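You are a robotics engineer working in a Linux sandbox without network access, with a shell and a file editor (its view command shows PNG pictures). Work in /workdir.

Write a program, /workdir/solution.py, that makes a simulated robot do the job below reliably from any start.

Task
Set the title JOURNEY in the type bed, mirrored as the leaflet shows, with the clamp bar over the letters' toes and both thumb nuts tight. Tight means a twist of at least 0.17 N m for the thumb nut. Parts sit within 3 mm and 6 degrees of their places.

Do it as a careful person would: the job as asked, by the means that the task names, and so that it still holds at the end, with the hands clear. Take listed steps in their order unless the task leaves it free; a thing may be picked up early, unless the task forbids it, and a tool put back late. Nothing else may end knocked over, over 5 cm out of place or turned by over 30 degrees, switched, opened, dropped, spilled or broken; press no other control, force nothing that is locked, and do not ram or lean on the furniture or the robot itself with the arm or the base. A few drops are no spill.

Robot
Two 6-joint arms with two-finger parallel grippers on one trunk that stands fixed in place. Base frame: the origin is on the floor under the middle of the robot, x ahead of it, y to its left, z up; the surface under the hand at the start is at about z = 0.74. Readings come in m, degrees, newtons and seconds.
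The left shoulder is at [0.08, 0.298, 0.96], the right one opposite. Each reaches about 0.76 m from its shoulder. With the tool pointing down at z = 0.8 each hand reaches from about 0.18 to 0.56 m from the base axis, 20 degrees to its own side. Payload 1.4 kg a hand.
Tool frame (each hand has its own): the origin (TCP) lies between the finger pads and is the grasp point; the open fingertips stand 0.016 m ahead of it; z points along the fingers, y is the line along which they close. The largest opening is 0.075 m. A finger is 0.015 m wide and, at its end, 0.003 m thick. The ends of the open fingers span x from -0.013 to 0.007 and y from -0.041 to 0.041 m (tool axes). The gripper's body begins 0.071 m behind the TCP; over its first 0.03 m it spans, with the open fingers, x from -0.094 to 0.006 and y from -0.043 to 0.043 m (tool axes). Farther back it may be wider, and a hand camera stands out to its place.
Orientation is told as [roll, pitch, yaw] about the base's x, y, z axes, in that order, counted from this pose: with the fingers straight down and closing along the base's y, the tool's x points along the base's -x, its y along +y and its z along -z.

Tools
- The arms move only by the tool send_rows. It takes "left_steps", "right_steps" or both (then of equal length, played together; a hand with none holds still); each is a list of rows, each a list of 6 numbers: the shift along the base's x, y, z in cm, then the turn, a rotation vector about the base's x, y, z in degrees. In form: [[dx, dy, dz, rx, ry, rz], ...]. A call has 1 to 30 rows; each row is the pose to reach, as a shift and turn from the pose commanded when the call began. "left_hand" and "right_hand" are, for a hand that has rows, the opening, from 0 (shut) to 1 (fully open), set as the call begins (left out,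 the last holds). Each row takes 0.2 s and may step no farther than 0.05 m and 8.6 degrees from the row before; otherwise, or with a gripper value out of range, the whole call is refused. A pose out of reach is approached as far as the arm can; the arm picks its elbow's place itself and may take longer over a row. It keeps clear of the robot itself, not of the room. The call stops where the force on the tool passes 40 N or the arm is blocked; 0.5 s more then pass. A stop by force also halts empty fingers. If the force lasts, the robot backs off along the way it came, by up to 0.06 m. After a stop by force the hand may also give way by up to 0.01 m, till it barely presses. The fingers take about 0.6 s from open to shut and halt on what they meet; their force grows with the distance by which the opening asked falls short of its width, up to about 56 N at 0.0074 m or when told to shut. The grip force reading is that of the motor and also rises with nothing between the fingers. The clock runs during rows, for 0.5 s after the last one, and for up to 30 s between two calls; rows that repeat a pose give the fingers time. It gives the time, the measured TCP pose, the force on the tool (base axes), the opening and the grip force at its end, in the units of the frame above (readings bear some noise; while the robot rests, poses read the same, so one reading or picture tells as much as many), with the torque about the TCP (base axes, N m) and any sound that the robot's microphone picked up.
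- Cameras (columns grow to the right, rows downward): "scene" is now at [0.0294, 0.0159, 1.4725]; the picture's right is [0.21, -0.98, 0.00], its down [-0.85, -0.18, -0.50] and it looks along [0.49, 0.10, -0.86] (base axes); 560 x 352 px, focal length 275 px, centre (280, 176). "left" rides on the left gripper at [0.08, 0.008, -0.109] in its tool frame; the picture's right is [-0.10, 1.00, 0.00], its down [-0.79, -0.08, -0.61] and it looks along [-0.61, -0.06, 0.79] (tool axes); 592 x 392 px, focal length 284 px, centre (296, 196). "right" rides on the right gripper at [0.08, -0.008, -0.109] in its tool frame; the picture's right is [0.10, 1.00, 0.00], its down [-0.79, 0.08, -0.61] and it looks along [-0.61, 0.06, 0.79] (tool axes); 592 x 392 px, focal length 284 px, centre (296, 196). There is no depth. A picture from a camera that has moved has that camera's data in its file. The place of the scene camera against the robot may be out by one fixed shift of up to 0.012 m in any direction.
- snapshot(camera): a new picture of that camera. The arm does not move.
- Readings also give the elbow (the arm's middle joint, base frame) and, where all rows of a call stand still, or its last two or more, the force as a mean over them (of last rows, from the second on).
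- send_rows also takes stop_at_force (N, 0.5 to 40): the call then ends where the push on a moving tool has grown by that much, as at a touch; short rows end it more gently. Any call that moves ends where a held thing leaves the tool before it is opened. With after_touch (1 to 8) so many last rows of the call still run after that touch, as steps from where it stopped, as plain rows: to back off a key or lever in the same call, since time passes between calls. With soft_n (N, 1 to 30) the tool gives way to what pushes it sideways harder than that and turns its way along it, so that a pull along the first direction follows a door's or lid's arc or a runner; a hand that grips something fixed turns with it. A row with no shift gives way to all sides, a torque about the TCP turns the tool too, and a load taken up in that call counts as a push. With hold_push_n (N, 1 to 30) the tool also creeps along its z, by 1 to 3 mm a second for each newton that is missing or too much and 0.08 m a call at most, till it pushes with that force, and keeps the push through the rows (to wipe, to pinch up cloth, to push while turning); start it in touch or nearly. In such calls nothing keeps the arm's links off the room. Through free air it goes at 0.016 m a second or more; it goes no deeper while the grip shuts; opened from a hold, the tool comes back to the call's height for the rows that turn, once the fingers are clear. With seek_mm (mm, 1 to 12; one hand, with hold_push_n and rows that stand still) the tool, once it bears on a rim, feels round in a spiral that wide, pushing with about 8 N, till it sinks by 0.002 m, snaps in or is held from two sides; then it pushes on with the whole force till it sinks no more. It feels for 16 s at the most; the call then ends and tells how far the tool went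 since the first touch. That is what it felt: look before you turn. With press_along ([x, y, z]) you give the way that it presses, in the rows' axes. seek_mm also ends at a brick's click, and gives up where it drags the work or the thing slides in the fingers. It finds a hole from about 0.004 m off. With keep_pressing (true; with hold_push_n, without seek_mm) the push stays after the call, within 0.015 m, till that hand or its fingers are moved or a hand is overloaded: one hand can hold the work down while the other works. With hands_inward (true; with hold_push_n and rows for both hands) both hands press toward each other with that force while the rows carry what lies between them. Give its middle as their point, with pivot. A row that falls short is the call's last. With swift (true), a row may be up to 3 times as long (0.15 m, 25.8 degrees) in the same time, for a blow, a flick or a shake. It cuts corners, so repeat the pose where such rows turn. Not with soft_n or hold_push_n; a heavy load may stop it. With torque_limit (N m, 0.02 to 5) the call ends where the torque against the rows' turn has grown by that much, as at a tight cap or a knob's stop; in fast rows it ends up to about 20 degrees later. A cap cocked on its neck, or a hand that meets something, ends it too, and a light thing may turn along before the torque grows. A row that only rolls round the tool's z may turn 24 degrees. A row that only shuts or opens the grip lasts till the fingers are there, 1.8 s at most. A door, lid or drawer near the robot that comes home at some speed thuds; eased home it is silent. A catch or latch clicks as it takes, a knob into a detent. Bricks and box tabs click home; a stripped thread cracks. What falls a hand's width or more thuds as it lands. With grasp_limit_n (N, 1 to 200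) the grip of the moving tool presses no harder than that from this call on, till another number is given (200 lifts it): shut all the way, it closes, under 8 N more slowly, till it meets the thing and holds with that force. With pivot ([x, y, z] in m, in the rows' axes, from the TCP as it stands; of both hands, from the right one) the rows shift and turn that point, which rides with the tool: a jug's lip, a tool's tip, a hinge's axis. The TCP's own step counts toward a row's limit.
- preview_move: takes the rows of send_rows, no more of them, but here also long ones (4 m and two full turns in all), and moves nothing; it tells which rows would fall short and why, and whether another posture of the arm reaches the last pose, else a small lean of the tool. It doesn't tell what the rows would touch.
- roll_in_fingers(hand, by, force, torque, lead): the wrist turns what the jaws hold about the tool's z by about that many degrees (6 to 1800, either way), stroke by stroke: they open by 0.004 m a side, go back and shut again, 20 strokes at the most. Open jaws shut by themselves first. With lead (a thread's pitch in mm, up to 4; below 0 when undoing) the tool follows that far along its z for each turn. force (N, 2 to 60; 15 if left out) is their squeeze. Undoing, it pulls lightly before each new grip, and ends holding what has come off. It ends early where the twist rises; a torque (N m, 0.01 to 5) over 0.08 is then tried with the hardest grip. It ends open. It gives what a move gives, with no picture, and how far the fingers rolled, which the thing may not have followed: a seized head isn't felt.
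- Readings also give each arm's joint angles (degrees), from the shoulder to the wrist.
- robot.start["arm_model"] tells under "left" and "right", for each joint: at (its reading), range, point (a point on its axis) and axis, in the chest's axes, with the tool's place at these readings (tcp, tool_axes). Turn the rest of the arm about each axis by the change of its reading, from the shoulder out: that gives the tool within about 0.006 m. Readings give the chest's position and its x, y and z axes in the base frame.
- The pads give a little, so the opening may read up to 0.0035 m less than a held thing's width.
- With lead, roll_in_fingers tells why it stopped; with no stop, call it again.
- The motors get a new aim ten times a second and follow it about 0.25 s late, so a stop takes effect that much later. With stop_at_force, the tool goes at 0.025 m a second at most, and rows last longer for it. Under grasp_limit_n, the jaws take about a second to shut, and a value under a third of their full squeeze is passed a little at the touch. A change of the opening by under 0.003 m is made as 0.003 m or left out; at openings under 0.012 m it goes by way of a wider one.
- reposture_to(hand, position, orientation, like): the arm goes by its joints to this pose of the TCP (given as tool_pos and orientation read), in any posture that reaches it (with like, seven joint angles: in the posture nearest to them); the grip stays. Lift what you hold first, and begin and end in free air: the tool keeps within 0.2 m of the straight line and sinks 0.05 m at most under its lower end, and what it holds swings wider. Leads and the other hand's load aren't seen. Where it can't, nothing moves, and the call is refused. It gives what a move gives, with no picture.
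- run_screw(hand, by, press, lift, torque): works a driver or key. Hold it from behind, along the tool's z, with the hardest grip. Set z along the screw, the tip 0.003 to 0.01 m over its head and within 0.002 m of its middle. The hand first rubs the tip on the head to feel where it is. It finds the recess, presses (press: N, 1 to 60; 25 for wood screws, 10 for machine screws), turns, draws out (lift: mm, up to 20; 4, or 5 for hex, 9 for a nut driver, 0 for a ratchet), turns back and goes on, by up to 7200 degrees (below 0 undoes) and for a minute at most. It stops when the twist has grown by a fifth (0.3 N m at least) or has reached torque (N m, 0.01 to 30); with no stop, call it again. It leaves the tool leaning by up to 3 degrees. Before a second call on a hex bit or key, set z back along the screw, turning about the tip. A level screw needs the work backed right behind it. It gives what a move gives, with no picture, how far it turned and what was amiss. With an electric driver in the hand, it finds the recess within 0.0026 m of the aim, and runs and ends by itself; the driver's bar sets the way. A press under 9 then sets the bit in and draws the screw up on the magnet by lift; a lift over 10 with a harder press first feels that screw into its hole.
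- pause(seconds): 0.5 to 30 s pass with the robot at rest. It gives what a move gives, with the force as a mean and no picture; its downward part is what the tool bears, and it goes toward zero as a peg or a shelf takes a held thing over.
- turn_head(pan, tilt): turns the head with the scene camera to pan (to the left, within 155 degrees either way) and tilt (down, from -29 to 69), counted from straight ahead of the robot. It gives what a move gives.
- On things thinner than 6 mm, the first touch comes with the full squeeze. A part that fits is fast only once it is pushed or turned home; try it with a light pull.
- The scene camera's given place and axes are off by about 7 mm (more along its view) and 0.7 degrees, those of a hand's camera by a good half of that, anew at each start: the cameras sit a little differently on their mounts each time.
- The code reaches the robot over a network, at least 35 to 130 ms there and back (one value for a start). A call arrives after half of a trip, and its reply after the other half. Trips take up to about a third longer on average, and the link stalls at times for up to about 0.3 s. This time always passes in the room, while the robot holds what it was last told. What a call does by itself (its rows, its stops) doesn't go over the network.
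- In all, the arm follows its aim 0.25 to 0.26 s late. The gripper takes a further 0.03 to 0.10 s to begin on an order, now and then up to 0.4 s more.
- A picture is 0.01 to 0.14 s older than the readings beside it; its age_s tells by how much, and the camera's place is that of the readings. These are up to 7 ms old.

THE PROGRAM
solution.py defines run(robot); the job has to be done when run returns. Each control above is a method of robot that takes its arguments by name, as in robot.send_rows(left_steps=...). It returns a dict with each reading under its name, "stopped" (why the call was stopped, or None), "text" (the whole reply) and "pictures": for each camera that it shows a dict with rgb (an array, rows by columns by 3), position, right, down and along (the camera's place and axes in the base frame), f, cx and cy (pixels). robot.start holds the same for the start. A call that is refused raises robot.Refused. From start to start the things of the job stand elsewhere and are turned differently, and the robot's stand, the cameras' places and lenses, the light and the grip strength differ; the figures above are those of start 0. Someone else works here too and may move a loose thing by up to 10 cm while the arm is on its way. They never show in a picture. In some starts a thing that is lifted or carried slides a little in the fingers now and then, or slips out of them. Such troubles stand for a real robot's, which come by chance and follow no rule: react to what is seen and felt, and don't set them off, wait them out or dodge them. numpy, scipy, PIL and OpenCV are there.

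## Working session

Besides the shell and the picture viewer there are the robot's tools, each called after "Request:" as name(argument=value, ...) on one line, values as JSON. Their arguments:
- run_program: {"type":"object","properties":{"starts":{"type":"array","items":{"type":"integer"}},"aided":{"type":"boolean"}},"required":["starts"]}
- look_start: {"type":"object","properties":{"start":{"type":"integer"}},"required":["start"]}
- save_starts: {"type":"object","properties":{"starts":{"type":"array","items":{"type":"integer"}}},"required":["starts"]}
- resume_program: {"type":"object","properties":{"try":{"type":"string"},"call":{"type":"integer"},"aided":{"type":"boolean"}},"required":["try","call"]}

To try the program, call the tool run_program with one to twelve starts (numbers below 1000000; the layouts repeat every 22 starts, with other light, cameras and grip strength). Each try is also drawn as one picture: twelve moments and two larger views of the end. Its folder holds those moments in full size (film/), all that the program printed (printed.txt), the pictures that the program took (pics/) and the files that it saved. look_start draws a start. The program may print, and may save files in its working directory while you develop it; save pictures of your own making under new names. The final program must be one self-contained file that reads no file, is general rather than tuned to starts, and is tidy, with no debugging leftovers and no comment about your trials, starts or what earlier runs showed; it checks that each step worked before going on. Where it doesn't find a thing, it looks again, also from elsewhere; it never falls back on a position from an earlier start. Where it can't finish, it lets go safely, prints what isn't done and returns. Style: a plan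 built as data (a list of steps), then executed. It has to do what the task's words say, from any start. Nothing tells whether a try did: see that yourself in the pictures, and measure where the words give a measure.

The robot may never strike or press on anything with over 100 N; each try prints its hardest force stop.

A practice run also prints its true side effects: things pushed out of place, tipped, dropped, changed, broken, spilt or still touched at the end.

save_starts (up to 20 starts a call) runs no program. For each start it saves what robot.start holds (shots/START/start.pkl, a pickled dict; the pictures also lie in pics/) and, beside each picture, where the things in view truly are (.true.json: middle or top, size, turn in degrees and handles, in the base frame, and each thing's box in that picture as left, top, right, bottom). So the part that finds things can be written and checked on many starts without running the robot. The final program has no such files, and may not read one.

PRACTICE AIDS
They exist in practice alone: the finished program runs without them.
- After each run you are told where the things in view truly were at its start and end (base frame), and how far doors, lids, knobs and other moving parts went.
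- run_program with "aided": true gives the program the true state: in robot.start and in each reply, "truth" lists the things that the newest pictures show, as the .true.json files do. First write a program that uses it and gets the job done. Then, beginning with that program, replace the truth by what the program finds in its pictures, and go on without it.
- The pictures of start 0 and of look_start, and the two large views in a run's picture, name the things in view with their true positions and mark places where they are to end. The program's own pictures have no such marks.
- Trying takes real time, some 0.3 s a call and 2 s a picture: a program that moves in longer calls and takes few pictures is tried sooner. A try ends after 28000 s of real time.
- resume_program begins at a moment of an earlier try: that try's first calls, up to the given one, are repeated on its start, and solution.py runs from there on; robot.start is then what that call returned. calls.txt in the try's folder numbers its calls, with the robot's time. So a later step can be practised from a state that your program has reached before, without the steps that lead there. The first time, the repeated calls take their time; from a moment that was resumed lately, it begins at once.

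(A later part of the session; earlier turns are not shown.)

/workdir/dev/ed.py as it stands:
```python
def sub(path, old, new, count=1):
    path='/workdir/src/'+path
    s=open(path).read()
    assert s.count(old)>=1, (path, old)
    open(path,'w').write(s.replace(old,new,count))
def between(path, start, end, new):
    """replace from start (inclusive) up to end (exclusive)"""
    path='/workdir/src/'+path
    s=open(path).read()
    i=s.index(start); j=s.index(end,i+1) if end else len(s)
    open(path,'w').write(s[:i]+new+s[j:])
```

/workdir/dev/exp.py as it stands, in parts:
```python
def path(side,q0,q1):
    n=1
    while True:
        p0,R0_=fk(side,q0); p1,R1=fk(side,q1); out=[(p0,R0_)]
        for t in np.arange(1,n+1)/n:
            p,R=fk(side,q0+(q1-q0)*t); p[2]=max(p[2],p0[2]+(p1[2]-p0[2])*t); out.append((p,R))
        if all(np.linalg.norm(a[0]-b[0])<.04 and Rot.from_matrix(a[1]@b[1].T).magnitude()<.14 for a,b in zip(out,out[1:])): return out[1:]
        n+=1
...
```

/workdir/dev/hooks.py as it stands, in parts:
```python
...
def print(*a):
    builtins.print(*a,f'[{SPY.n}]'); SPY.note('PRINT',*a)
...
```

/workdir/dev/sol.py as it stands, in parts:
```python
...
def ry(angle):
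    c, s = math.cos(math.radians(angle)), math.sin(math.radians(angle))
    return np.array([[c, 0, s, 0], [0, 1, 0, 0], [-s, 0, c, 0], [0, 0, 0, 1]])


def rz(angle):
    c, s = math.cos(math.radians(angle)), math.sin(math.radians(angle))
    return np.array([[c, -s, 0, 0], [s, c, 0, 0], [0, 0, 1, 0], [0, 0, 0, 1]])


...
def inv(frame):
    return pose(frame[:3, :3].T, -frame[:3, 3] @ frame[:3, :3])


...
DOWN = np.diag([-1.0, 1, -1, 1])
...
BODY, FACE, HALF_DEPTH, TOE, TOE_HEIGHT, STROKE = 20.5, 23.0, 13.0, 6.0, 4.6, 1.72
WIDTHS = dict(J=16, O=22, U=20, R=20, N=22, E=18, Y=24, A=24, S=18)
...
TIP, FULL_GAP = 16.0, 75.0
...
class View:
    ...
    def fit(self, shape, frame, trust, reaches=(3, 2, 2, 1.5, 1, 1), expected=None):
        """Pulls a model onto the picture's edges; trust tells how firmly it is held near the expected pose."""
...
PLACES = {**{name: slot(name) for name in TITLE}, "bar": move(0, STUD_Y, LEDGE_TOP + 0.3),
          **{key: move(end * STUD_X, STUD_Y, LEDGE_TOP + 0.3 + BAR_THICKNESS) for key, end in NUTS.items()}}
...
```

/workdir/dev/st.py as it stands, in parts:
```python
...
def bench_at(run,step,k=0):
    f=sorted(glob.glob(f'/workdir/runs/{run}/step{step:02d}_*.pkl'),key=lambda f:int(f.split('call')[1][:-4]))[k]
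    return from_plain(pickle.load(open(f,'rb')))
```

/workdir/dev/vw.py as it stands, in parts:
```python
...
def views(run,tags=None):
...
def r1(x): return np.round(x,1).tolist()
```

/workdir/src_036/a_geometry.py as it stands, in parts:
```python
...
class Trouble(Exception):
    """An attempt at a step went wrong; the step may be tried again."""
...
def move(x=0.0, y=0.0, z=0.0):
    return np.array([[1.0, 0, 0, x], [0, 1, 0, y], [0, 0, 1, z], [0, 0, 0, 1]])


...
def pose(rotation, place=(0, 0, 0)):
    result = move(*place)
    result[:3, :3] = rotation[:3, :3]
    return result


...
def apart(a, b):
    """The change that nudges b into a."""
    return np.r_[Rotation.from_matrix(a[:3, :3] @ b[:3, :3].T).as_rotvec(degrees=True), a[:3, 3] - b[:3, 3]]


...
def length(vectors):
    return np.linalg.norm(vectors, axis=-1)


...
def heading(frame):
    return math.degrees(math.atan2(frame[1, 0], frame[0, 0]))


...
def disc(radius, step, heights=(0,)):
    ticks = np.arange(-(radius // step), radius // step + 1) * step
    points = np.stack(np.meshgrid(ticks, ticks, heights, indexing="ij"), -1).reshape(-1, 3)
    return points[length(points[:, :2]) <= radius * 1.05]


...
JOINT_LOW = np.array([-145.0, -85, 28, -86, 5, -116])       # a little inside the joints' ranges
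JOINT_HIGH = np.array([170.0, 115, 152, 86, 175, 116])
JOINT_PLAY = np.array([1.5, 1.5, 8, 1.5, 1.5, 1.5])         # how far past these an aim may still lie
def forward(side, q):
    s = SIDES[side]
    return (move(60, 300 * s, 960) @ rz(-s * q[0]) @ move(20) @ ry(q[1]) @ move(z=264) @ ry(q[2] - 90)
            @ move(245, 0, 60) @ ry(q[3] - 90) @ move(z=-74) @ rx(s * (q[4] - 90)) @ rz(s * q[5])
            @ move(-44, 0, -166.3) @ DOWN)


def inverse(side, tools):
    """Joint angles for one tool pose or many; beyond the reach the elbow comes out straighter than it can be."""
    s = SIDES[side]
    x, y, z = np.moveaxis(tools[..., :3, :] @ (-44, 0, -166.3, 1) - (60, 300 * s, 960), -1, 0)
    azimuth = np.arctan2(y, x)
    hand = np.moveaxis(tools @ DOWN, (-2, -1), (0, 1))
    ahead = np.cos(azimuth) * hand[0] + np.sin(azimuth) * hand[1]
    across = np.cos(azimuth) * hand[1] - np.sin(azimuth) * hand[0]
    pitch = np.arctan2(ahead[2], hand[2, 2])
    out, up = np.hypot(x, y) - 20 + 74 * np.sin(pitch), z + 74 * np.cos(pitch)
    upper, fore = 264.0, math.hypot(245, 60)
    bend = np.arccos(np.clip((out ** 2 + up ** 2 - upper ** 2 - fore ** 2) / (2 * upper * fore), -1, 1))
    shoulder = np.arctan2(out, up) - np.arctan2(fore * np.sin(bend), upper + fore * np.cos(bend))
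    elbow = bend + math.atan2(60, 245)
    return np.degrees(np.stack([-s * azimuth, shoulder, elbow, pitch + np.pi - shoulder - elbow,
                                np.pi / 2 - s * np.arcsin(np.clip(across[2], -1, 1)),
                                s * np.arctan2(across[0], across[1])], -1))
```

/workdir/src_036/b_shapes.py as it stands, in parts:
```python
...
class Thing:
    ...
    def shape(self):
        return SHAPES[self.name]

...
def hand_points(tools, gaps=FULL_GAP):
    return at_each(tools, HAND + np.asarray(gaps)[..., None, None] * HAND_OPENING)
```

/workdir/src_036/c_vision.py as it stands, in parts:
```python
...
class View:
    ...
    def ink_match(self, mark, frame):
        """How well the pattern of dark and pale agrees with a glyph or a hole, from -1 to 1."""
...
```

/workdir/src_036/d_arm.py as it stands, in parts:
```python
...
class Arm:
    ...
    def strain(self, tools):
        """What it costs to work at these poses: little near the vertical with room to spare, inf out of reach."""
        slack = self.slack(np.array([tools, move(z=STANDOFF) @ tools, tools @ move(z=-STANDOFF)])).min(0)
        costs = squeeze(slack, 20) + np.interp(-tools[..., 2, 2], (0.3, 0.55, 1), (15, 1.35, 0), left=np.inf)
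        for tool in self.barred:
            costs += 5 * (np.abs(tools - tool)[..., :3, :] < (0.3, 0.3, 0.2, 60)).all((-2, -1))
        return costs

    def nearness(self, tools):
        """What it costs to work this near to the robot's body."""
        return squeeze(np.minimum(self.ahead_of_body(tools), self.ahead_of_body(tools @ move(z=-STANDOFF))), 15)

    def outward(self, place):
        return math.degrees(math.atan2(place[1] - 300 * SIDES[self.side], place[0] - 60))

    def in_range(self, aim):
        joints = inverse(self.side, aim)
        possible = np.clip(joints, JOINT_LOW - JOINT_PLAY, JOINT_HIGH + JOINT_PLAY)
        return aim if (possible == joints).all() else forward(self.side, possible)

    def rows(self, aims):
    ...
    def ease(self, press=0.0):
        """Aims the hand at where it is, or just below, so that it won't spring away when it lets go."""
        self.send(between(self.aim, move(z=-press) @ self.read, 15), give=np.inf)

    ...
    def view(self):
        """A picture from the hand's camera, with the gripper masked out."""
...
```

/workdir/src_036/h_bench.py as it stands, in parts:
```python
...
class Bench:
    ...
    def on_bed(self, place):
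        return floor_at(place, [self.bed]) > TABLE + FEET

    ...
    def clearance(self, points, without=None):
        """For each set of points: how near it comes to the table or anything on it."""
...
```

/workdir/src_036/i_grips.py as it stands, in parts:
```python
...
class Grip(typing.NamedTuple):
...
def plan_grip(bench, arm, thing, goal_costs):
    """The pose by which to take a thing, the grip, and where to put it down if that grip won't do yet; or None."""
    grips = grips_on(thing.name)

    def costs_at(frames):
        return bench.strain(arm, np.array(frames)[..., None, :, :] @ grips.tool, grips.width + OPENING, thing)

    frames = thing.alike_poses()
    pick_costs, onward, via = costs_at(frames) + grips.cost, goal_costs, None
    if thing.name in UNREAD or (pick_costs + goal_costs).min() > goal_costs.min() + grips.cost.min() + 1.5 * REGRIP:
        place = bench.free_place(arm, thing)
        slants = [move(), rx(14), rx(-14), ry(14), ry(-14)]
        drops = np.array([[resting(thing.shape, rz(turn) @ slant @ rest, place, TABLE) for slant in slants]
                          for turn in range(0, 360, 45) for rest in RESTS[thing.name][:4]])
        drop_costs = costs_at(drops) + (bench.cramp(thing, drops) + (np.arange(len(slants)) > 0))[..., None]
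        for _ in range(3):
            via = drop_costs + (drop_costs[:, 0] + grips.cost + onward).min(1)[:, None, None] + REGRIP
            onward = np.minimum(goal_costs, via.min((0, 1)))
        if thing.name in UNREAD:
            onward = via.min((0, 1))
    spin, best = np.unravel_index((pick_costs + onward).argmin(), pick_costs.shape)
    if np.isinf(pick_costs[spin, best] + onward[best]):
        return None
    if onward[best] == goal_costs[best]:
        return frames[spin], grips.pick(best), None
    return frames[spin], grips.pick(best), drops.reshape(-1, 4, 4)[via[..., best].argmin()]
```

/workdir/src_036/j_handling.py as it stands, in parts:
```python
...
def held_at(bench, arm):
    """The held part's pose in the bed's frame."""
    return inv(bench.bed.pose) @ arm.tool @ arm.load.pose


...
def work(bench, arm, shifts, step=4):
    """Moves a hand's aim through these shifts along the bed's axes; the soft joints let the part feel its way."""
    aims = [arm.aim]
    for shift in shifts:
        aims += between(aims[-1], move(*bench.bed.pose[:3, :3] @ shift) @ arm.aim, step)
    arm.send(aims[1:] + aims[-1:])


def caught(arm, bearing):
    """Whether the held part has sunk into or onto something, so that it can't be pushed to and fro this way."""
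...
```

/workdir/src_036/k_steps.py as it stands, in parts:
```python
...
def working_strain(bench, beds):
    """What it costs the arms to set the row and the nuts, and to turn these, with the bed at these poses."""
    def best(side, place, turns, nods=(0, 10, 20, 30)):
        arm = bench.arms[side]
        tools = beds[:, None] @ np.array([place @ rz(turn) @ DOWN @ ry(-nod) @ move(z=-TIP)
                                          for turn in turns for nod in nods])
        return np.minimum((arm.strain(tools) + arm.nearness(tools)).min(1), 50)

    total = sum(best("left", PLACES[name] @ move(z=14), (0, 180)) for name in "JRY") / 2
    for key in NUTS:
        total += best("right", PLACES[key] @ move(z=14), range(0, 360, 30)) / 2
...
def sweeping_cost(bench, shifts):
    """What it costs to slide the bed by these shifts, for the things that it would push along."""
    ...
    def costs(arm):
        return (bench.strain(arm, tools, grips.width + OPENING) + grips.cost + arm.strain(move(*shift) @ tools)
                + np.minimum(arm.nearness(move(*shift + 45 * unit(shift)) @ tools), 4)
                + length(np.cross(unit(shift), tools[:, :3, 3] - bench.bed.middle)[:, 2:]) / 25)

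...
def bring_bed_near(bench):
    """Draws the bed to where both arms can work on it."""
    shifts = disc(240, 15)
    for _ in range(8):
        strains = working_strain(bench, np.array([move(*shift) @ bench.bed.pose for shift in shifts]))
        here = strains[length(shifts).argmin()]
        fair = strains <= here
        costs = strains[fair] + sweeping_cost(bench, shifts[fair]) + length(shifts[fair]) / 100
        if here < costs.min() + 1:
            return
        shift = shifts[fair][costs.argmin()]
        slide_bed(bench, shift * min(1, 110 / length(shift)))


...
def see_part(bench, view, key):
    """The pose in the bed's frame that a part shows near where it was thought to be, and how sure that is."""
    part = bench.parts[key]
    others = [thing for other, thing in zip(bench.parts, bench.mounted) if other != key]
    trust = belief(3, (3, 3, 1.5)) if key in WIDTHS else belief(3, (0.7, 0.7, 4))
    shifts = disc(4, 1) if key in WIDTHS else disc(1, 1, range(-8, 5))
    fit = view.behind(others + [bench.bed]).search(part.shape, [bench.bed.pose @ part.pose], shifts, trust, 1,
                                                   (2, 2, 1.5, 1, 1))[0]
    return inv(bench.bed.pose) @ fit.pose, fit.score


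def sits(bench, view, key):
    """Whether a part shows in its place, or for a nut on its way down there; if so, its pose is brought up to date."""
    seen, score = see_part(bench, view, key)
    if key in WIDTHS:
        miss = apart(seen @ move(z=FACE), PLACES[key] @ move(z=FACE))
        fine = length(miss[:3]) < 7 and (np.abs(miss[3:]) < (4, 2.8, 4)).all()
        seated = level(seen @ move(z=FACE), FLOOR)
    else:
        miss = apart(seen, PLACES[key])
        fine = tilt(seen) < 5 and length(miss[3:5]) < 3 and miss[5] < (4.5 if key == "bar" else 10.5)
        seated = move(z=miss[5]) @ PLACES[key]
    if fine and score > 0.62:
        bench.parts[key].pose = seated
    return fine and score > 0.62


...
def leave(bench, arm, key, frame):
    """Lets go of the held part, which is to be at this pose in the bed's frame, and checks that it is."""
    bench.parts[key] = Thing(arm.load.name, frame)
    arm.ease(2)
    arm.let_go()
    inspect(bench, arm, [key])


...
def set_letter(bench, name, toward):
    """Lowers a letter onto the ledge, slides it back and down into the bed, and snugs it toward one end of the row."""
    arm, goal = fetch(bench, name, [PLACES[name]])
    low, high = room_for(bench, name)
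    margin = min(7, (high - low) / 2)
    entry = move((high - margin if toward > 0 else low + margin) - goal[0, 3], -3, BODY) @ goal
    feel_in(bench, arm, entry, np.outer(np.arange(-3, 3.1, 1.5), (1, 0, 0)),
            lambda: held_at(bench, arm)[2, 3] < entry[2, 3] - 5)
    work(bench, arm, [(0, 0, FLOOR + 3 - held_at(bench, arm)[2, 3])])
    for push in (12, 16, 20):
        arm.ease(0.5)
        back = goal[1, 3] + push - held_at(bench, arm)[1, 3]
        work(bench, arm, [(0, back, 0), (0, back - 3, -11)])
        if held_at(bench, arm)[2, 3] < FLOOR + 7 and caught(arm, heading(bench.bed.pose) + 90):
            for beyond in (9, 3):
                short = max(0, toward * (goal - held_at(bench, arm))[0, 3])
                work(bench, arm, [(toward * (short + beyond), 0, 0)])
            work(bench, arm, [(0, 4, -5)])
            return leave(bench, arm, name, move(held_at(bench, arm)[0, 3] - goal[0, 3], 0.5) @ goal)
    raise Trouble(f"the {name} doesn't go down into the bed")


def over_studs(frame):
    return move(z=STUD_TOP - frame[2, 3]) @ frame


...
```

```bash
cd /workdir; grep -nE "STEP|PRINT|# part|# plan" runs/036_start102/trace.txt | sed -n '/check the row/,$p' | head -120 | cut -c1-150
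```

```text
736:   # STEP 11 check the row
742:   # part J [-2.0, -0.1, -1.4, 1.7, 0.3, 1.1] 0.75
743:   # part O [0.1, -0.9, -1.1, 1.6, 0.4, 0.9] 0.67
744:   # part U [-4.5, -0.9, -0.8, 0.9, 0.4, 1.3] 0.61
745:   # part R [-0.9, 1.1, -0.9, 0.6, 0.7, 2.8] 0.75
746:   # part Y [-2.2, 2.3, 0.8, -0.3, 0.4, 1.2] 0.79
747:   # part E [-1.4, 1.1, -0.6, -1.3, -0.0, 0.6] 0.73
748:   # part N [-1.7, 0.8, 0.1, 0.3, -0.3, -0.9] 0.81
752:   # part U [-3.8, -0.8, -0.0, 0.9, 0.3, 1.2] 0.65
753:   # STEP 12 lay the clamp bar
754:   # plan bar [498.6, -465.8, 765.1] w 15.6 tilt 11 grip [0.0, 1.7, 28.8] [-0.0, -0.2, -1.0] drop None
798:   # part bar [-1.4, -0.0, 0.0, 0.6, -0.3, 0.8] 0.85
799:   # STEP 13 check the row under the bar
803:   # part J [-1.5, 0.1, -2.1, 2.0, 0.2, 0.4] 0.73
804:   # part O [0.9, -1.1, -1.3, 1.3, 0.8, 1.5] 0.69
805:   # part U [-0.5, -3.6, 0.8, 1.0, 0.4, 1.4] 0.57
806:   # part R [-0.4, -0.9, -2.2, 0.8, 0.2, 1.2] 0.64
807:   # part Y [-1.7, 1.7, 0.8, -0.7, 0.3, 0.6] 0.76
808:   # part E [1.1, 1.4, -0.5, 0.4, 0.1, 1.0] 0.65
809:   # part N [-0.2, 1.7, -0.2, 0.1, -0.4, -1.5] 0.79
810:   # part bar [-1.7, 0.1, -0.0, 0.8, -0.2, 1.6] 0.82
814:   # part U [-0.2, -2.9, 1.7, 0.7, 0.7, 2.3] 0.62
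818:   # part U [-0.8, -1.0, -0.5, 1.0, 0.5, 1.5] 0.61
819:   # PRINT Trying to check the row under the bar: not in place: U.
824:   # STEP 3 have the bed in order
828:   # part J [-1.7, 0.3, -0.6, 2.3, 0.0, 0.1] 0.75
829:   # part O [0.6, -0.6, -0.7, 1.3, 1.0, 1.9] 0.65
830:   # part R [1.0, 2.2, -0.2, 0.7, 0.4, 1.8] 0.68
831:   # part Y [-2.1, 1.7, 0.4, -0.6, 0.3, 0.7] 0.74
832:   # part E [-0.7, -4.8, 0.0, -1.3, -0.0, 0.4] 0.75
833:   # part N [0.3, 0.7, 0.0, 0.3, -0.3, -1.2] 0.78
834:   # part bar [-1.9, 0.1, -0.0, 0.8, -0.2, 1.7] 0.79
839:   # plan bar [412.6, -121.7, 772.5] w 15.6 tilt 11 grip [0.0, 1.7, 28.8] [-0.0, -0.2, -1.0] drop None
863:   # plan U [392.3, -95.9, 762.4] w 26.0 tilt 20 grip [7.2, -0.0, 30.0] [-0.3, 0.0, -0.9] drop None
887:   # STEP 6 set the U
888:   # plan U [332.0, 168.0, 751.5] w 26.0 tilt 10 grip [3.6, -0.0, 30.9] [-0.2, 0.0, -1.0] drop None
943:   # part U [0.3, 2.1, 0.6, 8.1, 0.6, 1.9] 0.88
948:   # part U [-0.4, 2.0, 0.2, 6.5, 2.2, 2.9] 0.8
952:   # part U [-0.0, 1.3, -0.1, 6.5, 2.3, 3.2] 0.78
953:   # PRINT Trying to set the U: not in place: U.
958:   # STEP 3 have the bed in order
964:   # part J [-2.1, 0.8, -0.9, 1.8, 0.2, 0.7] 0.75
965:   # part O [-0.6, 1.6, -3.8, 6.1, 0.9, -0.3] 0.44
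966:   # part R [-3.1, -1.1, -0.4, -1.5, -0.6, 0.5] 0.75
967:   # part Y [-2.6, 1.6, 0.3, -0.2, 0.7, 1.8] 0.76
968:   # part E [0.4, 0.1, 1.4, -1.3, -0.0, 0.3] 0.63
969:   # part N [-2.7, -3.1, 0.3, -1.4, 0.2, 0.4] 0.67
973:   # part O [-0.5, 3.1, -3.3, 6.3, 0.7, -0.7] 0.45
977:   # part O [-0.1, 2.3, -3.6, 6.2, 0.6, -0.8] 0.44
978:   # PRINT Trying to have the bed in order: not in place: O.
983:   # STEP 3 have the bed in order
987:   # part J [0.0, 0.7, 0.7, 2.2, -0.4, 0.1] 0.73
988:   # part R [-2.1, -0.8, -0.6, -1.4, -0.6, 0.7] 0.7
989:   # part Y [-2.6, 1.5, 0.5, -0.3, 0.6, 1.5] 0.77
990:   # part E [-0.2, 0.2, 1.1, -1.5, -0.4, -0.6] 0.64
991:   # part N [-2.0, 0.5, -0.3, -1.3, 0.2, 0.8] 0.7
996:   # plan U [388.2, -90.3, 767.1] w 26.0 tilt 10 grip [6.2, -0.0, 27.9] [-0.2, 0.0, -1.0] drop None
1023:   # STEP 5 set the O
1055:   # plan O [329.4, 190.0, 752.2] w 26.0 tilt 10 grip [3.6, -0.0, 30.9] [-0.2, 0.0, -1.0] drop None
1108:   # part O [-0.0, 1.3, 0.3, 2.3, 0.3, 2.4] 0.9
1109:   # STEP 6 set the U
1110:   # plan U [332.1, 166.9, 750.9] w 26.0 tilt 10 grip [3.6, -0.0, 30.9] [-0.2, 0.0, -1.0] drop None
1165:   # part U [0.1, 1.8, 1.9, 1.5, -0.1, 2.3] 0.84
1166:   # STEP 11 check the row
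1172:   # part J [-2.6, 0.3, -1.1, 1.9, 0.2, 0.6] 0.77
1173:   # part R [-2.2, -0.5, -0.2, -1.7, -1.1, -0.2] 0.77
1174:   # part Y [-2.3, 2.4, 0.7, -0.1, 0.6, 1.5] 0.8
1175:   # part E [1.8, -0.3, 0.7, -1.6, -0.2, -0.3] 0.55
1176:   # part N [-1.7, -2.6, -0.2, -1.5, -0.3, -0.3] 0.67
1177:   # part O [-3.0, 1.4, -0.6, 1.4, 0.6, 0.9] 0.72
1178:   # part U [-2.2, 1.5, 0.3, 0.0, 0.8, 2.5] 0.73
1182:   # part E [1.1, 1.3, -1.2, -1.7, -0.5, -0.7] 0.59
1186:   # part E [1.2, -0.5, 3.3, -0.4, -0.1, 0.4] 0.54
1187:   # PRINT Trying to check the row: not in place: E.
1192:   # STEP 3 have the bed in order
1196:   # part J [-2.3, -0.9, -1.7, 1.6, 0.3, 1.2] 0.77
1197:   # part R [-3.3, -1.1, 0.0, -1.5, -1.4, -1.2] 0.76
1198:   # part Y [-2.1, 0.6, 0.1, -0.2, 0.6, 1.7] 0.72
1199:   # part N [-1.7, -3.3, 0.1, -1.5, -0.4, -0.5] 0.64
1200:   # part O [-1.9, 0.5, -0.1, 1.5, 0.5, 0.9] 0.71
1201:   # part U [-2.7, 2.0, -0.2, 0.3, 0.6, 2.0] 0.74
1205:   # plan E [382.9, -159.5, 764.6] w 26.0 tilt 30 grip [10.5, -0.0, 28.4] [-0.5, 0.0, -0.9] drop None
1233:   # STEP 9 set the E
1234:   # plan E [332.0, 168.0, 751.5] w 26.0 tilt 30 grip [10.5, -0.0, 28.4] [-0.5, 0.0, -0.9] drop None
1266:   # plan E [334.3, 151.7, 751.6] w 26.0 tilt 30 grip [6.7, -0.0, 27.8] [-0.5, 0.0, -0.9] drop None
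1327:   # part E [-0.1, 1.0, 0.9, 0.1, 0.3, 1.3] 0.88
1328:   # STEP 11 check the row
1334:   # part J [-2.6, 0.3, -0.7, 1.9, 0.2, 0.9] 0.77
1335:   # part R [-1.9, 0.9, 0.1, 0.7, -0.2, 0.7] 0.74
1336:   # part Y [-2.6, 2.3, 0.4, -0.5, 0.0, 1.1] 0.79
1337:   # part N [-2.7, 0.8, 0.0, 0.7, 0.3, -1.7] 0.44
1338:   # part O [-0.7, -2.8, -1.3, 1.5, 0.5, 0.6] 0.66
1339:   # part U [-4.2, -0.6, -0.9, 1.3, 0.2, 0.7] 0.63
1340:   # part E [-1.2, -0.6, -0.4, -0.9, 0.6, 1.2] 0.69
1344:   # part N [0.7, 0.4, 0.6, 1.2, -0.1, -1.6] 0.43
1348:   # part N [-0.7, 0.8, 0.4, 0.8, -0.2, -2.4] 0.47
1349:   # PRINT Trying to check the row: not in place: N.
1354:   # STEP 3 have the bed in order
1358:   # part J [-2.3, 0.4, -0.7, 2.0, 0.2, 0.9] 0.74
1359:   # part R [-1.3, 1.2, 0.0, 0.9, -0.1, 1.2] 0.73
1360:   # part Y [-2.6, 0.9, -0.2, -0.5, -0.1, 1.1] 0.77
1361:   # part O [-0.5, -1.6, -1.9, 1.6, 0.7, 1.0] 0.68
1362:   # part U [-3.8, -2.4, 0.2, 1.5, 0.1, 0.7] 0.65
1363:   # part E [0.3, -1.5, 0.1, -0.9, 0.7, 1.5] 0.71
1367:   # STEP 10 set the N
1370:   # plan N [333.1, 173.5, 750.2] w 26.0 tilt 19 grip [7.2, -0.0, 30.0] [-0.3, 0.0, -0.9] drop None
1435:   # part N [-0.5, -1.8, -0.2, -0.1, 0.4, 0.8] 0.9
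1436:   # STEP 11 check the row
1442:   # part J [-3.2, -0.7, -1.1, 1.7, 0.4, 1.3] 0.77
1443:   # part R [-1.9, -1.2, -0.2, 1.3, 0.5, 1.1] 0.75
1444:   # part Y [-2.4, 1.0, -0.0, -0.0, 0.2, 2.1] 0.77
1445:   # part O [-2.0, -0.0, -0.2, 1.6, 0.6, 1.1] 0.71
1446:   # part U [-4.1, -1.9, 0.4, 1.6, 0.3, 1.0] 0.66
1447:   # part E [1.3, -0.6, -0.4, -1.3, -0.3, 0.0] 0.7
1448:   # part N [-1.6, 1.2, 0.0, -0.2, -0.6, -0.9] 0.77
1452:   # STEP 12 lay the clamp bar
1453:   # plan bar [284.0, -336.0, 754.5] w 15.6 tilt 0 grip [0.0, 0.0, 29.0] [0.0, 0.0, -1.0] drop None
1490:   # part bar [-1.6, 0.3, -0.1, 0.5, -0.2, 2.0] 0.83
1491:   # STEP 13 check the row under the bar
1495:   # part J [-1.9, 0.3, -0.7, 2.4, 0.0, 0.2] 0.78
```

```bash
cd /workdir; cat dev/vw.py dev/st.py; ls dev
```

```text
import sys,pickle,glob,time; sys.path.insert(0,'/workdir/dev')
from sol import *
np.set_printoptions(suppress=True,linewidth=200)
def views(run,tags=None):
    f=open(f'/workdir/runs/{run}/views.pkl','rb')
    while True:
        try: d=pickle.load(f)
        except EOFError: return
        if tags and d['tag'] not in tags: continue
        d['pic']['rgb']=cv2.imdecode(d['pic']['rgb'],1); v=View(d['pic'],d['cam']); v.free=np.unpackbits(d['free']).reshape(v.free.shape)
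        d['things']=[Thing(*t) for t in d['things']]
        yield d,v
def r1(x): return np.round(x,1).tolist()
import sys,pickle,glob; sys.path.insert(0,'/workdir/dev')
from vw import *
import sol
def from_plain(o):
    if isinstance(o,tuple) and len(o)==3 and isinstance(o[0],str) and o[0]=='OBJ':
        x=object.__new__(getattr(sol,o[1])); x.barred=[]; x.offset=np.eye(4); vars(x).update(from_plain(o[2])); return x
    if isinstance(o,list): return [from_plain(x) for x in o]
    if isinstance(o,dict): return {k:from_plain(v) for k,v in o.items()}
    return o
def bench_at(run,step,k=0):
    f=sorted(glob.glob(f'/workdir/runs/{run}/step{step:02d}_*.pkl'),key=lambda f:int(f.split('call')[1][:-4]))[k]
    return from_plain(pickle.load(open(f,'rb')))
ba.py
base0.py
data.py
dbg.py
ed.py
eng.py
exp.py
hand.py
hooks.py
kin.py
mont.py
probe.py
seq.py
sheet.py
sol.py
st.py
sum.sh
tr.sh
trace.py
vw.py
```

```bash
cd /workdir; cat > /tmp/ink.py <<'E'
import sys; sys.path.insert(0,'/workdir/dev')
from vw import *
import os
rows=[]
for r in sorted(glob.glob('/workdir/runs/036_*')+glob.glob('/workdir/runs/034_*')+glob.glob('/workdir/runs/033_*')):
    run=os.path.basename(r)
    if not os.path.exists(r+'/views.pkl'): continue
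    for d,v in views(run,['part']):
        t=d['things'][-1]
        if t.name not in WIDTHS: continue
        bed=d['things'][0]
        ink=v.ink_match(t.shape.marks[0],t.pose)
        miss=apart(inv(bed.pose)@t.pose@move(z=FACE),PLACES[t.name]@move(z=FACE))
        tr=[x for x in d['truth'] or [] if x['name'].endswith(' '+t.name) or x['name']==t.name or f' {t.name} ' in x['name']+' ']
        z=tr[0]['centre'][2] if tr else np.nan
        rows.append((run,d['n'],t.name,t.score,ink,*miss,z))
pickle.dump(rows,open('/tmp/rows.pkl','wb'))
print(len(rows))
rows.sort(key=lambda r:r[3]+0.5*r[4])
for r in rows[:45]: print(r[:3],np.round(r[3:5],2),np.round(r[5:11],1),r[11])
A=np.array([r[3:] for r in rows]); ok=(A[:,0]+0.5*A[:,1]>0.75)
print('pcts miss',np.percentile(A[ok,2:8],[0,0.5,2,50,98,99.5,100],axis=0).round(1))
print('rot',np.percentile(length(A[ok,2:5]),[50,98,99.5,100]))
print('truth z',collections.Counter(A[ok,8].round(3).tolist()).most_common(8))
E
OMP_NUM_THREADS=1 python3 /tmp/ink.py
```

```text
1420
('036_start91', 466, 'Y') [ 0.39 -0.07] [-2.1  1.   0.9 -0.6  1.3  0.8] nan
('036_start91', 468, 'Y') [ 0.4  -0.04] [ 0.1  2.4  0.9 -0.1  0.1  2.1] nan
('036_start91', 463, 'Y') [ 0.49 -0.09] [ 1.5 -0.1 -0.9 -2.6 -4.1 -1.9] nan
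('036_start102', 624, 'O') [0.44 0.02] [-0.6  1.6 -3.8  6.1  0.9 -0.3] nan
('036_start102', 628, 'O') [0.44 0.04] [-0.1  2.3 -3.6  6.2  0.6 -0.8] nan
('036_start102', 626, 'O') [0.45 0.04] [-0.5  3.1 -3.3  6.3  0.7 -0.7] nan
('036_start102', 853, 'N') [0.44 0.18] [-2.7  0.8  0.   0.7  0.3 -1.7] nan
('036_start102', 855, 'N') [0.43 0.21] [ 0.7  0.4  0.6  1.2 -0.1 -1.6] nan
('036_start102', 857, 'N') [0.47 0.16] [-0.7  0.8  0.4  0.8 -0.2 -2.4] nan
('033_start87', 789, 'E') [0.54 0.65] [-2.5  3.6  1.8  0.2 -0.1 -0.5] nan
('033_start87', 467, 'E') [0.61 0.6 ] [-0.2  2.7  2.1  3.7 -0.9  4. ] nan
('036_start102', 757, 'E') [0.54 0.74] [ 1.2 -0.5  3.3 -0.4 -0.1  0.4] nan
('033_start87', 791, 'E') [0.6  0.67] [-2.9 -3.7  1.4 -1.7 -0.3 -0.8] nan
('036_start102', 753, 'E') [0.55 0.77] [ 1.8 -0.3  0.7 -1.6 -0.2 -0.3] nan
('036_start102', 528, 'U') [0.57 0.8 ] [-0.5 -3.6  0.8  1.   0.4  1.4] nan
('036_start95', 377, 'Y') [0.79 0.35] [ 1.   0.8 -0.7 -3.1 -1.2 -0.1] nan
('033_start87', 497, 'R') [0.59 0.75] [ 0.9  0.9  0.2  0.2  1.3 -0.5] nan
('036_start102', 755, 'E') [0.59 0.77] [ 1.1  1.3 -1.2 -1.7 -0.5 -0.7] nan
('036_start102', 528, 'E') [0.65 0.67] [ 1.1  1.4 -0.5  0.4  0.1  1. ] nan
('036_start102', 495, 'U') [0.61 0.75] [-4.5 -0.9 -0.8  0.9  0.4  1.3] nan
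('033_start87', 789, 'R') [0.61 0.78] [ 1.3 -1.9 -0.2  0.2  1.2 -0.4] nan
('036_start102', 853, 'U') [0.63 0.74] [-4.2 -0.6 -0.9  1.3  0.2  0.7] nan
('033_start87', 497, 'E') [0.66 0.67] [ 1.1  2.1  0.8 -1.3 -0.   1.2] nan
('036_start102', 532, 'U') [0.61 0.77] [-0.8 -1.  -0.5  1.   0.5  1.5] nan
('034_start92', 427, 'N') [0.66 0.68] [-0.9 -1.6  1.  -0.4 -1.   2.4] nan
('036_start104', 867, 'E') [0.65 0.7 ] [ 0.3  1.  -1.6 -0.2  0.6  0.1] nan
('033_start90', 577, 'E') [0.67 0.67] [ 1.6  1.9  0.2 -0.3 -0.8 -0.1] nan
('036_start102', 938, 'U') [0.62 0.78] [-2.8  1.5 -0.8  1.3  0.4  1.2] nan
('033_start87', 499, 'R') [0.63 0.75] [ 1.3 -0.9 -0.2  0.2  1.6 -0.9] nan
('036_start102', 530, 'U') [0.62 0.79] [-0.2 -2.9  1.7  0.7  0.7  2.3] nan
('036_start102', 940, 'U') [0.62 0.78] [-0.9 -1.7  0.6  1.3  0.4  1.2] nan
('033_start87', 469, 'E') [0.69 0.66] [-0.6  1.2  0.7 -0.6 -0.6  2.5] nan
('036_start102', 1209, 'U') [0.63 0.78] [-1.9 -0.4  0.4  1.1  0.3  1.2] nan
('036_start102', 624, 'E') [0.63 0.78] [ 0.4  0.1  1.4 -1.3 -0.   0.3] nan
('036_start102', 634, 'E') [0.64 0.78] [-0.2  0.2  1.1 -1.5 -0.4 -0.6] nan
('033_start87', 791, 'R') [0.63 0.8 ] [ 1.4 -1.4  0.1  0.3  1.2 -0.4] nan
('033_start90', 342, 'O') [0.68 0.69] [-1.  -1.4  1.1  1.6  0.8  0.8] nan
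('034_start96', 251, 'R') [0.73 0.6 ] [ 0.6 -0.7  0.6 -1.2  0.4  2.4] nan
('036_start102', 497, 'U') [0.65 0.76] [-3.8 -0.8 -0.   0.9  0.3  1.2] nan
('034_start92', 742, 'E') [0.69 0.68] [ 1.3 -2.8 -3.1 -2.   0.6  0.2] nan
('036_start102', 863, 'U') [0.65 0.77] [-3.8 -2.4  0.2  1.5  0.1  0.7] nan
('033_start84', 545, 'E') [0.71 0.64] [ 0.6  0.2 -0.3  0.4  0.8  1.7] nan
('036_start102', 763, 'N') [0.64 0.79] [-1.7 -3.3  0.1 -1.5 -0.4 -0.5] nan
('036_start105', 114, 'J') [0.69 0.7 ] [-0.4 -0.3  0.9  0.3  0.1  1.8] nan
('036_start102', 912, 'U') [0.66 0.75] [-4.1 -1.9  0.4  1.6  0.3  1. ] nan
pcts miss [[ -5.2  -5.7  -3.1 -11.6  -2.   -3. ]
 [ -4.3  -3.8  -2.2 -10.8  -1.3  -2.6]
 [ -3.4  -2.8  -1.4  -9.4  -1.1  -2.1]
 [ -0.6  -0.    0.2  -0.    0.4   0.8]
 [  1.9   2.4   1.6   3.2   1.6   3.6]
 [  2.7   3.2   2.5   6.5   2.1   4. ]
 [  5.5   4.9   3.3   8.9   2.5   4.4]]
rot [1.68014307 4.37472614 4.93470423 5.7364252 ]
truth z [(nan, 1), (nan, 1), (nan, 1), (nan, 1), (nan, 1), (nan, 1), (nan, 1), (nan, 1)]
```

```bash
cd /workdir; cat > /tmp/str.py <<'E'
import sys; sys.path.insert(0,'/workdir/dev')
from st import *
import os,re
for r in sorted(glob.glob('/workdir/runs/036_*')):
    run=os.path.basename(r)
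    b0=bench_at(run,2); b=bench_at(run,4)
    arm=b.arms['left']; out=[]
    for name in 'JY':
        out.append([round(inverse('left',b.bed.pose@PLACES[name]@move(z=14)@rz(t)@DOWN@ry(-n)@move(z=-TIP))[2]) for t in (0,180) for n in (0,15,30)])
    print(run,r1(b0.bed.pose[:2,3]),'->',r1(b.bed.pose[:2,3]),round(heading(b.bed.pose)),out,r1(working_strain(b,np.array([b.bed.pose,move(0,50)@b.bed.pose,move(-30,0)@b.bed.pose]))))
E
OMP_NUM_THREADS=1 python3 /tmp/str.py
```

```text
036_start102 [421.2, -124.0] -> [399.2, -121.1] 85 [[75, 52, 14, 41, 70, 88], [14, 14, 14, 14, 14, 51]] [0.5, 0.3, 0.3]
036_start103 [495.2, -23.6] -> [354.3, 31.4] -171 [[111, 101, 88, 98, 109, 117], [91, 73, 44, 66, 86, 101]] [0.3, 0.5, 20.1]
036_start104 [441.5, -60.1] -> [352.4, 1.2] -163 [[99, 92, 81, 89, 97, 102], [84, 68, 43, 62, 80, 92]] [0.2, 0.2, 10.6]
036_start105 [443.5, 128.6] -> [355.6, 122.0] 175 [[136, 122, 106, 117, 132, 145], [108, 88, 62, 81, 103, 121]] [0.4, 25.4, 20.2]
036_start106 [410.6, -95.3] -> [397.2, -84.7] 84 [[85, 67, 37, 61, 80, 95], [45, 14, 14, 14, 29, 67]] [0.4, 0.2, 0.1]
036_start107 [437.1, -97.5] -> [351.2, -82.8] -155 [[63, 61, 54, 60, 63, 63], [56, 41, 14, 33, 53, 62]] [0.3, 0.2, 10.3]
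036_start91 [393.6, -45.9] -> [350.9, -80.1] -178 [[84, 71, 50, 66, 81, 91], [55, 14, 14, 14, 47, 71]] [0.4, 20.4, 20.1]
036_start93 [479.3, -12.3] -> [439.8, -11.6] 103 [[97, 78, 51, 71, 92, 108], [57, 14, 14, 14, 46, 77]] [0.3, 10.5, 0.2]
036_start95 [540.3, 9.3] -> [354.3, 51.2] 171 [[124, 109, 92, 105, 120, 133], [96, 73, 35, 64, 89, 109]] [0.3, 0.3, 20.1]
036_start96 [474.2, -8.5] -> [356.7, 49.1] 24 [[85, 99, 109, 102, 89, 72], [107, 113, 117, 115, 109, 100]] [0.2, 0.2, 0.6]
036_start97 [478.2, -69.2] -> [379.8, -74.1] 141 [[100, 76, 38, 67, 93, 114], [47, 14, 14, 14, 24, 73]] [0.3, 0.5, 0.1]
036_start98 [482.6, 65.7] -> [370.8, 83.7] 169 [[129, 113, 95, 108, 124, 139], [98, 74, 36, 66, 92, 112]] [0.5, 0.6, 0.4]
```

```bash
cd /workdir; cat > /tmp/e1.py <<'E'
import sys; sys.path.insert(0,'/workdir/dev')
from ed import *
sub('a_geometry.py','''def inverse(side, tools):
    """Joint angles for one tool pose or many; beyond the reach the elbow comes out straighter than it can be."""''',
'''def inverse(side, tools, straightest=0.0):
    """Joint angles for one tool pose or many; beyond the reach the arm points there, its elbow at its straightest."""''')
sub('a_geometry.py','''    upper, fore = 264.0, math.hypot(245, 60)
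    bend = np.arccos(np.clip((out ** 2 + up ** 2 - upper ** 2 - fore ** 2) / (2 * upper * fore), -1, 1))
    shoulder = np.arctan2(out, up) - np.arctan2(fore * np.sin(bend), upper + fore * np.cos(bend))
    elbow = bend + math.atan2(60, 245)
''','''    upper, fore, crook = 264.0, math.hypot(245, 60), math.atan2(60, 245)
    bend = np.arccos(np.clip((out ** 2 + up ** 2 - upper ** 2 - fore ** 2) / (2 * upper * fore), -1, 1))
    bend = np.maximum(bend, math.radians(straightest) - crook)
    shoulder = np.arctan2(out, up) - np.arctan2(fore * np.sin(bend), upper + fore * np.cos(bend))
    elbow = bend + crook
''')
sub('d_arm.py','''        joints = inverse(self.side, aim)
        possible = np.clip(joints, JOINT_LOW - JOINT_PLAY, JOINT_HIGH + JOINT_PLAY)
        return aim if (possible == joints).all() else forward(self.side, possible)
''','''        low, high = JOINT_LOW - JOINT_PLAY, JOINT_HIGH + JOINT_PLAY
        return forward(self.side, np.clip(inverse(self.side, aim, low[2]), low, high))
''')
sub('k_steps.py','''        return np.minimum((arm.strain(tools) + arm.nearness(tools)).min(1), 50)

    total = sum(best("left", PLACES[name] @ move(z=14), (0, 180)) for name in "JRY") / 2
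''','''        return np.minimum((arm.strain(tools) + arm.nearness(tools) + 12 * (1 + tools[..., 2, 2])).min(1), 30)

    total = sum(best("left", PLACES[name] @ move(z=14), (0, 180)) for name in "JRY")
''')
E
python3 /tmp/e1.py; ./build.sh; cat > /tmp/str.py <<'E'
import sys; sys.path.insert(0,'/workdir/dev')
from st import *
import os,re
a=forward('left',np.array([10,20,80,10,80,20.])); b=bench_at('036_start91',2); print(np.abs(b.arms['left'].in_range(a)-a).max())
seen=set()
for r in sorted(glob.glob('/workdir/runs/036_*')+glob.glob('/workdir/runs/033_*')+glob.glob('/workdir/runs/034_*')+glob.glob('/workdir/runs/029_*')):
    run=os.path.basename(r); lay=int(run.split('start')[1])%22
    if lay in seen: continue
    try: b=bench_at(run,2); b1=bench_at(run,4)
    except Exception as e: continue
    seen.add(lay)
    shifts=disc(240,15)
    strains = working_strain(b, np.array([move(*shift) @ b.bed.pose for shift in shifts]))
    here = strains[length(shifts).argmin()]; fair = strains <= here
    sw=sweeping_cost(b, shifts[fair]); costs = strains[fair] + sw + length(shifts[fair]) / 100
    k=costs.argmin(); bed=move(*shifts[fair][k])@b.bed.pose if here>=costs.min()+1 else b.bed.pose
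    out=[[round(inverse('left',bed@PLACES[name]@move(z=14)@rz(t)@DOWN@ry(-n)@move(z=-TIP))[2]) for t in (0,180) for n in (0,15,30)] for name in 'JY']
    print(run,lay,r1(b.bed.pose[:2,3]),round(heading(b.bed.pose)),'old',r1(b1.bed.pose[:2,3]),'new',r1(bed[:2,3]),'here',r1(here),'then',r1(strains[fair][k]),'sweep',r1(sw[k]),out)
E
OMP_NUM_THREADS=1 python3 /tmp/str.py
```

```text
2.220446049250313e-16
029_start74 8 [467.8, -3.3] 23 old [360.3, -75.5] new [347.8, -63.3] here 20.6 then 0.2 sweep 0.0 [[60, 74, 83, 77, 65, 44], [81, 85, 87, 86, 82, 75]]
029_start75 9 [481.0, -65.9] 143 old [385.5, -71.2] new [361.0, -20.9] here 50.1 then 0.3 sweep 0.0 [[116, 96, 72, 89, 110, 129], [76, 34, 14, 14, 67, 94]]
029_start76 10 [479.3, 73.5] 169 old [364.5, -76.9] new [359.3, 73.5] here 34.6 then 0.6 sweep 0.0 [[129, 113, 96, 108, 124, 138], [99, 76, 41, 68, 93, 112]]
029_start77 11 [462.0, -62.3] 143 old [394.8, -67.5] new [357.0, -17.3] here 16.6 then 0.3 sweep 0.0 [[117, 97, 74, 91, 112, 130], [78, 40, 14, 14, 70, 96]]
029_start79 13 [411.7, -35.5] 38 old [353.9, -72.7] new [336.7, -20.5] here 12.8 then 0.1 sweep 0.0 [[88, 93, 95, 94, 89, 82], [94, 93, 88, 92, 94, 94]]
029_start80 14 [421.4, -127.6] 84 old [399.4, -126.0] new [331.4, -67.6] here 32.9 then 0.2 sweep 0.0 [[106, 91, 71, 86, 102, 115], [75, 45, 14, 26, 68, 90]]
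029_start81 15 [495.5, -11.8] -170 old [353.2, -86.8] new [360.5, 33.2] here 65.2 then 0.7 sweep 0.0 [[110, 100, 87, 97, 107, 116], [90, 71, 42, 65, 85, 100]]
029_start82 16 [444.1, -48.3] -162 old [357.1, -96.1] new [354.1, 11.7] here 23.5 then 0.5 sweep 0.0 [[101, 94, 84, 92, 99, 104], [86, 72, 49, 66, 83, 95]]
029_start83 17 [454.3, 119.8] 176 old [354.8, -76.1] new [349.3, 74.8] here 28.1 then 0.6 sweep 0.0 [[128, 114, 99, 110, 124, 136], [102, 81, 53, 74, 96, 114]]
029_start84 18 [425.4, -84.7] 86 old [368.0, -92.1] new [335.4, -69.7] here 9.5 then 0.2 sweep 0.0 [[105, 89, 69, 84, 101, 114], [73, 40, 14, 14, 66, 89]]
033_start73 7 [541.6, 8.7] 172 old [363.9, 58.1] new [346.6, 53.7] here 66.4 then 0.6 sweep 0.0 [[125, 111, 95, 107, 121, 134], [98, 76, 44, 69, 92, 111]]
033_start85 19 [437.0, -97.6] -155 old [348.8, -83.9] new [347.0, -82.6] here 103.0 then 0.6 sweep 0.0 [[64, 62, 56, 61, 64, 63], [57, 44, 14, 37, 54, 63]]
033_start86 20 [453.8, -20.2] -1 old [366.3, -58.6] new [348.8, -65.2] here 20.8 then 0.4 sweep 0.0 [[23, 65, 85, 72, 42, 14], [81, 95, 107, 99, 86, 68]]
033_start87 21 [477.4, 29.5] -59 old [408.4, 27.8] new [387.4, 14.5] here 15.8 then 0.2 sweep 0.0 [[14, 68, 94, 76, 37, 14], [89, 109, 126, 114, 95, 72]]
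033_start88 0 [434.1, 51.8] -65 old [434.1, 51.8] new [389.1, 36.8] here 2.0 then 0.4 sweep 0.0 [[33, 74, 97, 81, 50, 14], [92, 111, 126, 115, 98, 77]]
033_start89 1 [429.2, -85.4] 170 old [361.3, -65.9] new [339.2, -70.4] here 50.9 then 1.6 sweep 0.0 [[96, 80, 58, 75, 92, 105], [63, 14, 14, 14, 55, 80]]
033_start90 2 [443.9, -10.5] 86 old [443.9, -10.5] new [413.9, -10.5] here 2.2 then 0.7 sweep 0.0 [[96, 84, 67, 80, 93, 104], [71, 43, 14, 26, 65, 84]]
034_start91 3 [393.9, -45.9] -176 old [350.9, -78.9] new [348.9, -75.9] here 14.5 then 1.3 sweep 0.0 [[84, 72, 54, 68, 81, 91], [58, 14, 14, 14, 51, 72]]
034_start92 4 [453.1, 89.3] -79 old [422.9, 75.1] new [378.1, 59.3] here 8.9 then 0.5 sweep 0.0 [[59, 84, 102, 90, 68, 25], [98, 112, 123, 115, 102, 86]]
034_start93 5 [479.6, -12.1] 103 old [436.1, -23.1] new [374.6, -27.1] here 16.5 then 0.3 sweep 0.0 [[110, 93, 71, 87, 106, 121], [75, 38, 14, 14, 67, 91]]
034_start94 6 [395.9, 25.4] -85 old [395.9, 25.4] new [395.9, 25.4] here 0.7 then 0.2 sweep 0.0 [[36, 70, 90, 76, 49, 14], [85, 100, 111, 103, 90, 72]]
```

```bash
cd /workdir; cat > /tmp/e2.py <<'E'
import sys; sys.path.insert(0,'/workdir/dev')
from ed import *
sub('k_steps.py','if here < costs.min() + 1:','if here < costs.min() + 1.5:')
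between('k_steps.py','    for push in (12, 16, 20):','def over_studs','''    for _ in range(2):
        arm.ease(0.5)
        back = goal[1, 3] + 12 - held_at(bench, arm)[1, 3]
        work(bench, arm, [(0, back, 0), (0, back - 3, -11)])
        _, behind, above = (held_at(bench, arm) - goal)[:3, 3]
        if behind > 6 or above < 6:
            break
    if not -1.5 < behind < 6 or above > 7.5:
        raise Trouble(f"the {name} doesn't go down into the bed")
    arm.ease(0.5)
    for beyond in (9, 3):
        short = max(0, toward * (goal - held_at(bench, arm))[0, 3])
        work(bench, arm, [(toward * (short + beyond), 1, 0)])
    work(bench, arm, [(0, 2, -4)])
    leave(bench, arm, name, move(held_at(bench, arm)[0, 3] - goal[0, 3], 0.5) @ goal)


''')
sub('k_steps.py','''    return inv(bench.bed.pose) @ fit.pose, fit.score
''','''    ink = view.ink_match(part.shape.marks[0], fit.pose) - 0.25 if key in WIDTHS else 0
    return inv(bench.bed.pose) @ fit.pose, fit.score + 0.5 * ink
''')
sub('k_steps.py','(np.abs(miss[3:]) < (4, 2.8, 4)).all()','(np.abs(miss[3:]) < (4, 3, 5)).all()')
sub('i_grips.py','''    pick_costs, onward, via = costs_at(frames) + grips.cost, goal_costs, None
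''','''    pick_costs, onward, via = costs_at(frames) + grips.cost, goal_costs, None
    if bench.on_bed(thing.middle):
        shut = hand_points(np.array(frames)[:, None] @ grips.tool, grips.width - 8)
        pick_costs += 2 * np.maximum(0, 1 - bench.clearance(shut, thing))
''')
E
python3 /tmp/e2.py; ./build.sh; sed -n '/^def set_letter/,/^def over_studs/p' src/k_steps.py; grep -n "caught" src/*.py
```

```text
def set_letter(bench, name, toward):
    """Lowers a letter onto the ledge, slides it back and down into the bed, and snugs it toward one end of the row."""
    arm, goal = fetch(bench, name, [PLACES[name]])
    low, high = room_for(bench, name)
    margin = min(7, (high - low) / 2)
    entry = move((high - margin if toward > 0 else low + margin) - goal[0, 3], -3, BODY) @ goal
    feel_in(bench, arm, entry, np.outer(np.arange(-3, 3.1, 1.5), (1, 0, 0)),
            lambda: held_at(bench, arm)[2, 3] < entry[2, 3] - 5)
    work(bench, arm, [(0, 0, FLOOR + 3 - held_at(bench, arm)[2, 3])])
    for _ in range(2):
        arm.ease(0.5)
        back = goal[1, 3] + 12 - held_at(bench, arm)[1, 3]
        work(bench, arm, [(0, back, 0), (0, back - 3, -11)])
        _, behind, above = (held_at(bench, arm) - goal)[:3, 3]
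        if behind > 6 or above < 6:
            break
    if not -1.5 < behind < 6 or above > 7.5:
        raise Trouble(f"the {name} doesn't go down into the bed")
    arm.ease(0.5)
    for beyond in (9, 3):
        short = max(0, toward * (goal - held_at(bench, arm))[0, 3])
        work(bench, arm, [(toward * (short + beyond), 1, 0)])
    work(bench, arm, [(0, 2, -4)])
    leave(bench, arm, name, move(held_at(bench, arm)[0, 3] - goal[0, 3], 0.5) @ goal)


def over_studs(frame):
src/j_handling.py:158:def caught(arm, bearing):
src/k_steps.py:257:    feel_in(bench, arm, goal, disc(2.8, 1.4), lambda: caught(arm, arm.outward(arm.read[:3, 3]) + 90))
```

```bash
cd /workdir; cat > /tmp/e3.py <<'E'
import sys; sys.path.insert(0,'/workdir/dev')
from ed import *
sub('j_handling.py','''def caught(arm, bearing):
    """Whether the held part has sunk into or onto something, so that it can't be pushed to and fro this way."""
    arm.ease(-1)
    places = [arm.read[:2, 3]]
    for shift in (11, -22, 11):
        arm.shift(np.r_[0, 0, 0, shift * rz(bearing)[:3, 0]])
''','''def caught(arm):
    """Whether the held part has sunk onto something, so that it can't be pushed from side to side."""
    arm.ease(-1)
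    places, sideways = [arm.read[:2, 3]], rz(arm.outward(arm.read[:3, 3]))[:3, 1]
    for shift in (11, -22, 11):
        arm.shift(np.r_[0, 0, 0, shift * sideways])
''')
sub('k_steps.py','lambda: caught(arm, arm.outward(arm.read[:3, 3]) + 90))','lambda: caught(arm))')
E
python3 /tmp/e3.py; : > /tmp/opt.py; ./build.sh dev/hooks.py /tmp/opt.py; python3 -c "import ast;ast.parse(open('/workdir/solution.py').read())"; rm -rf src_038; cp -r src src_038
```

```text
(no output)
```

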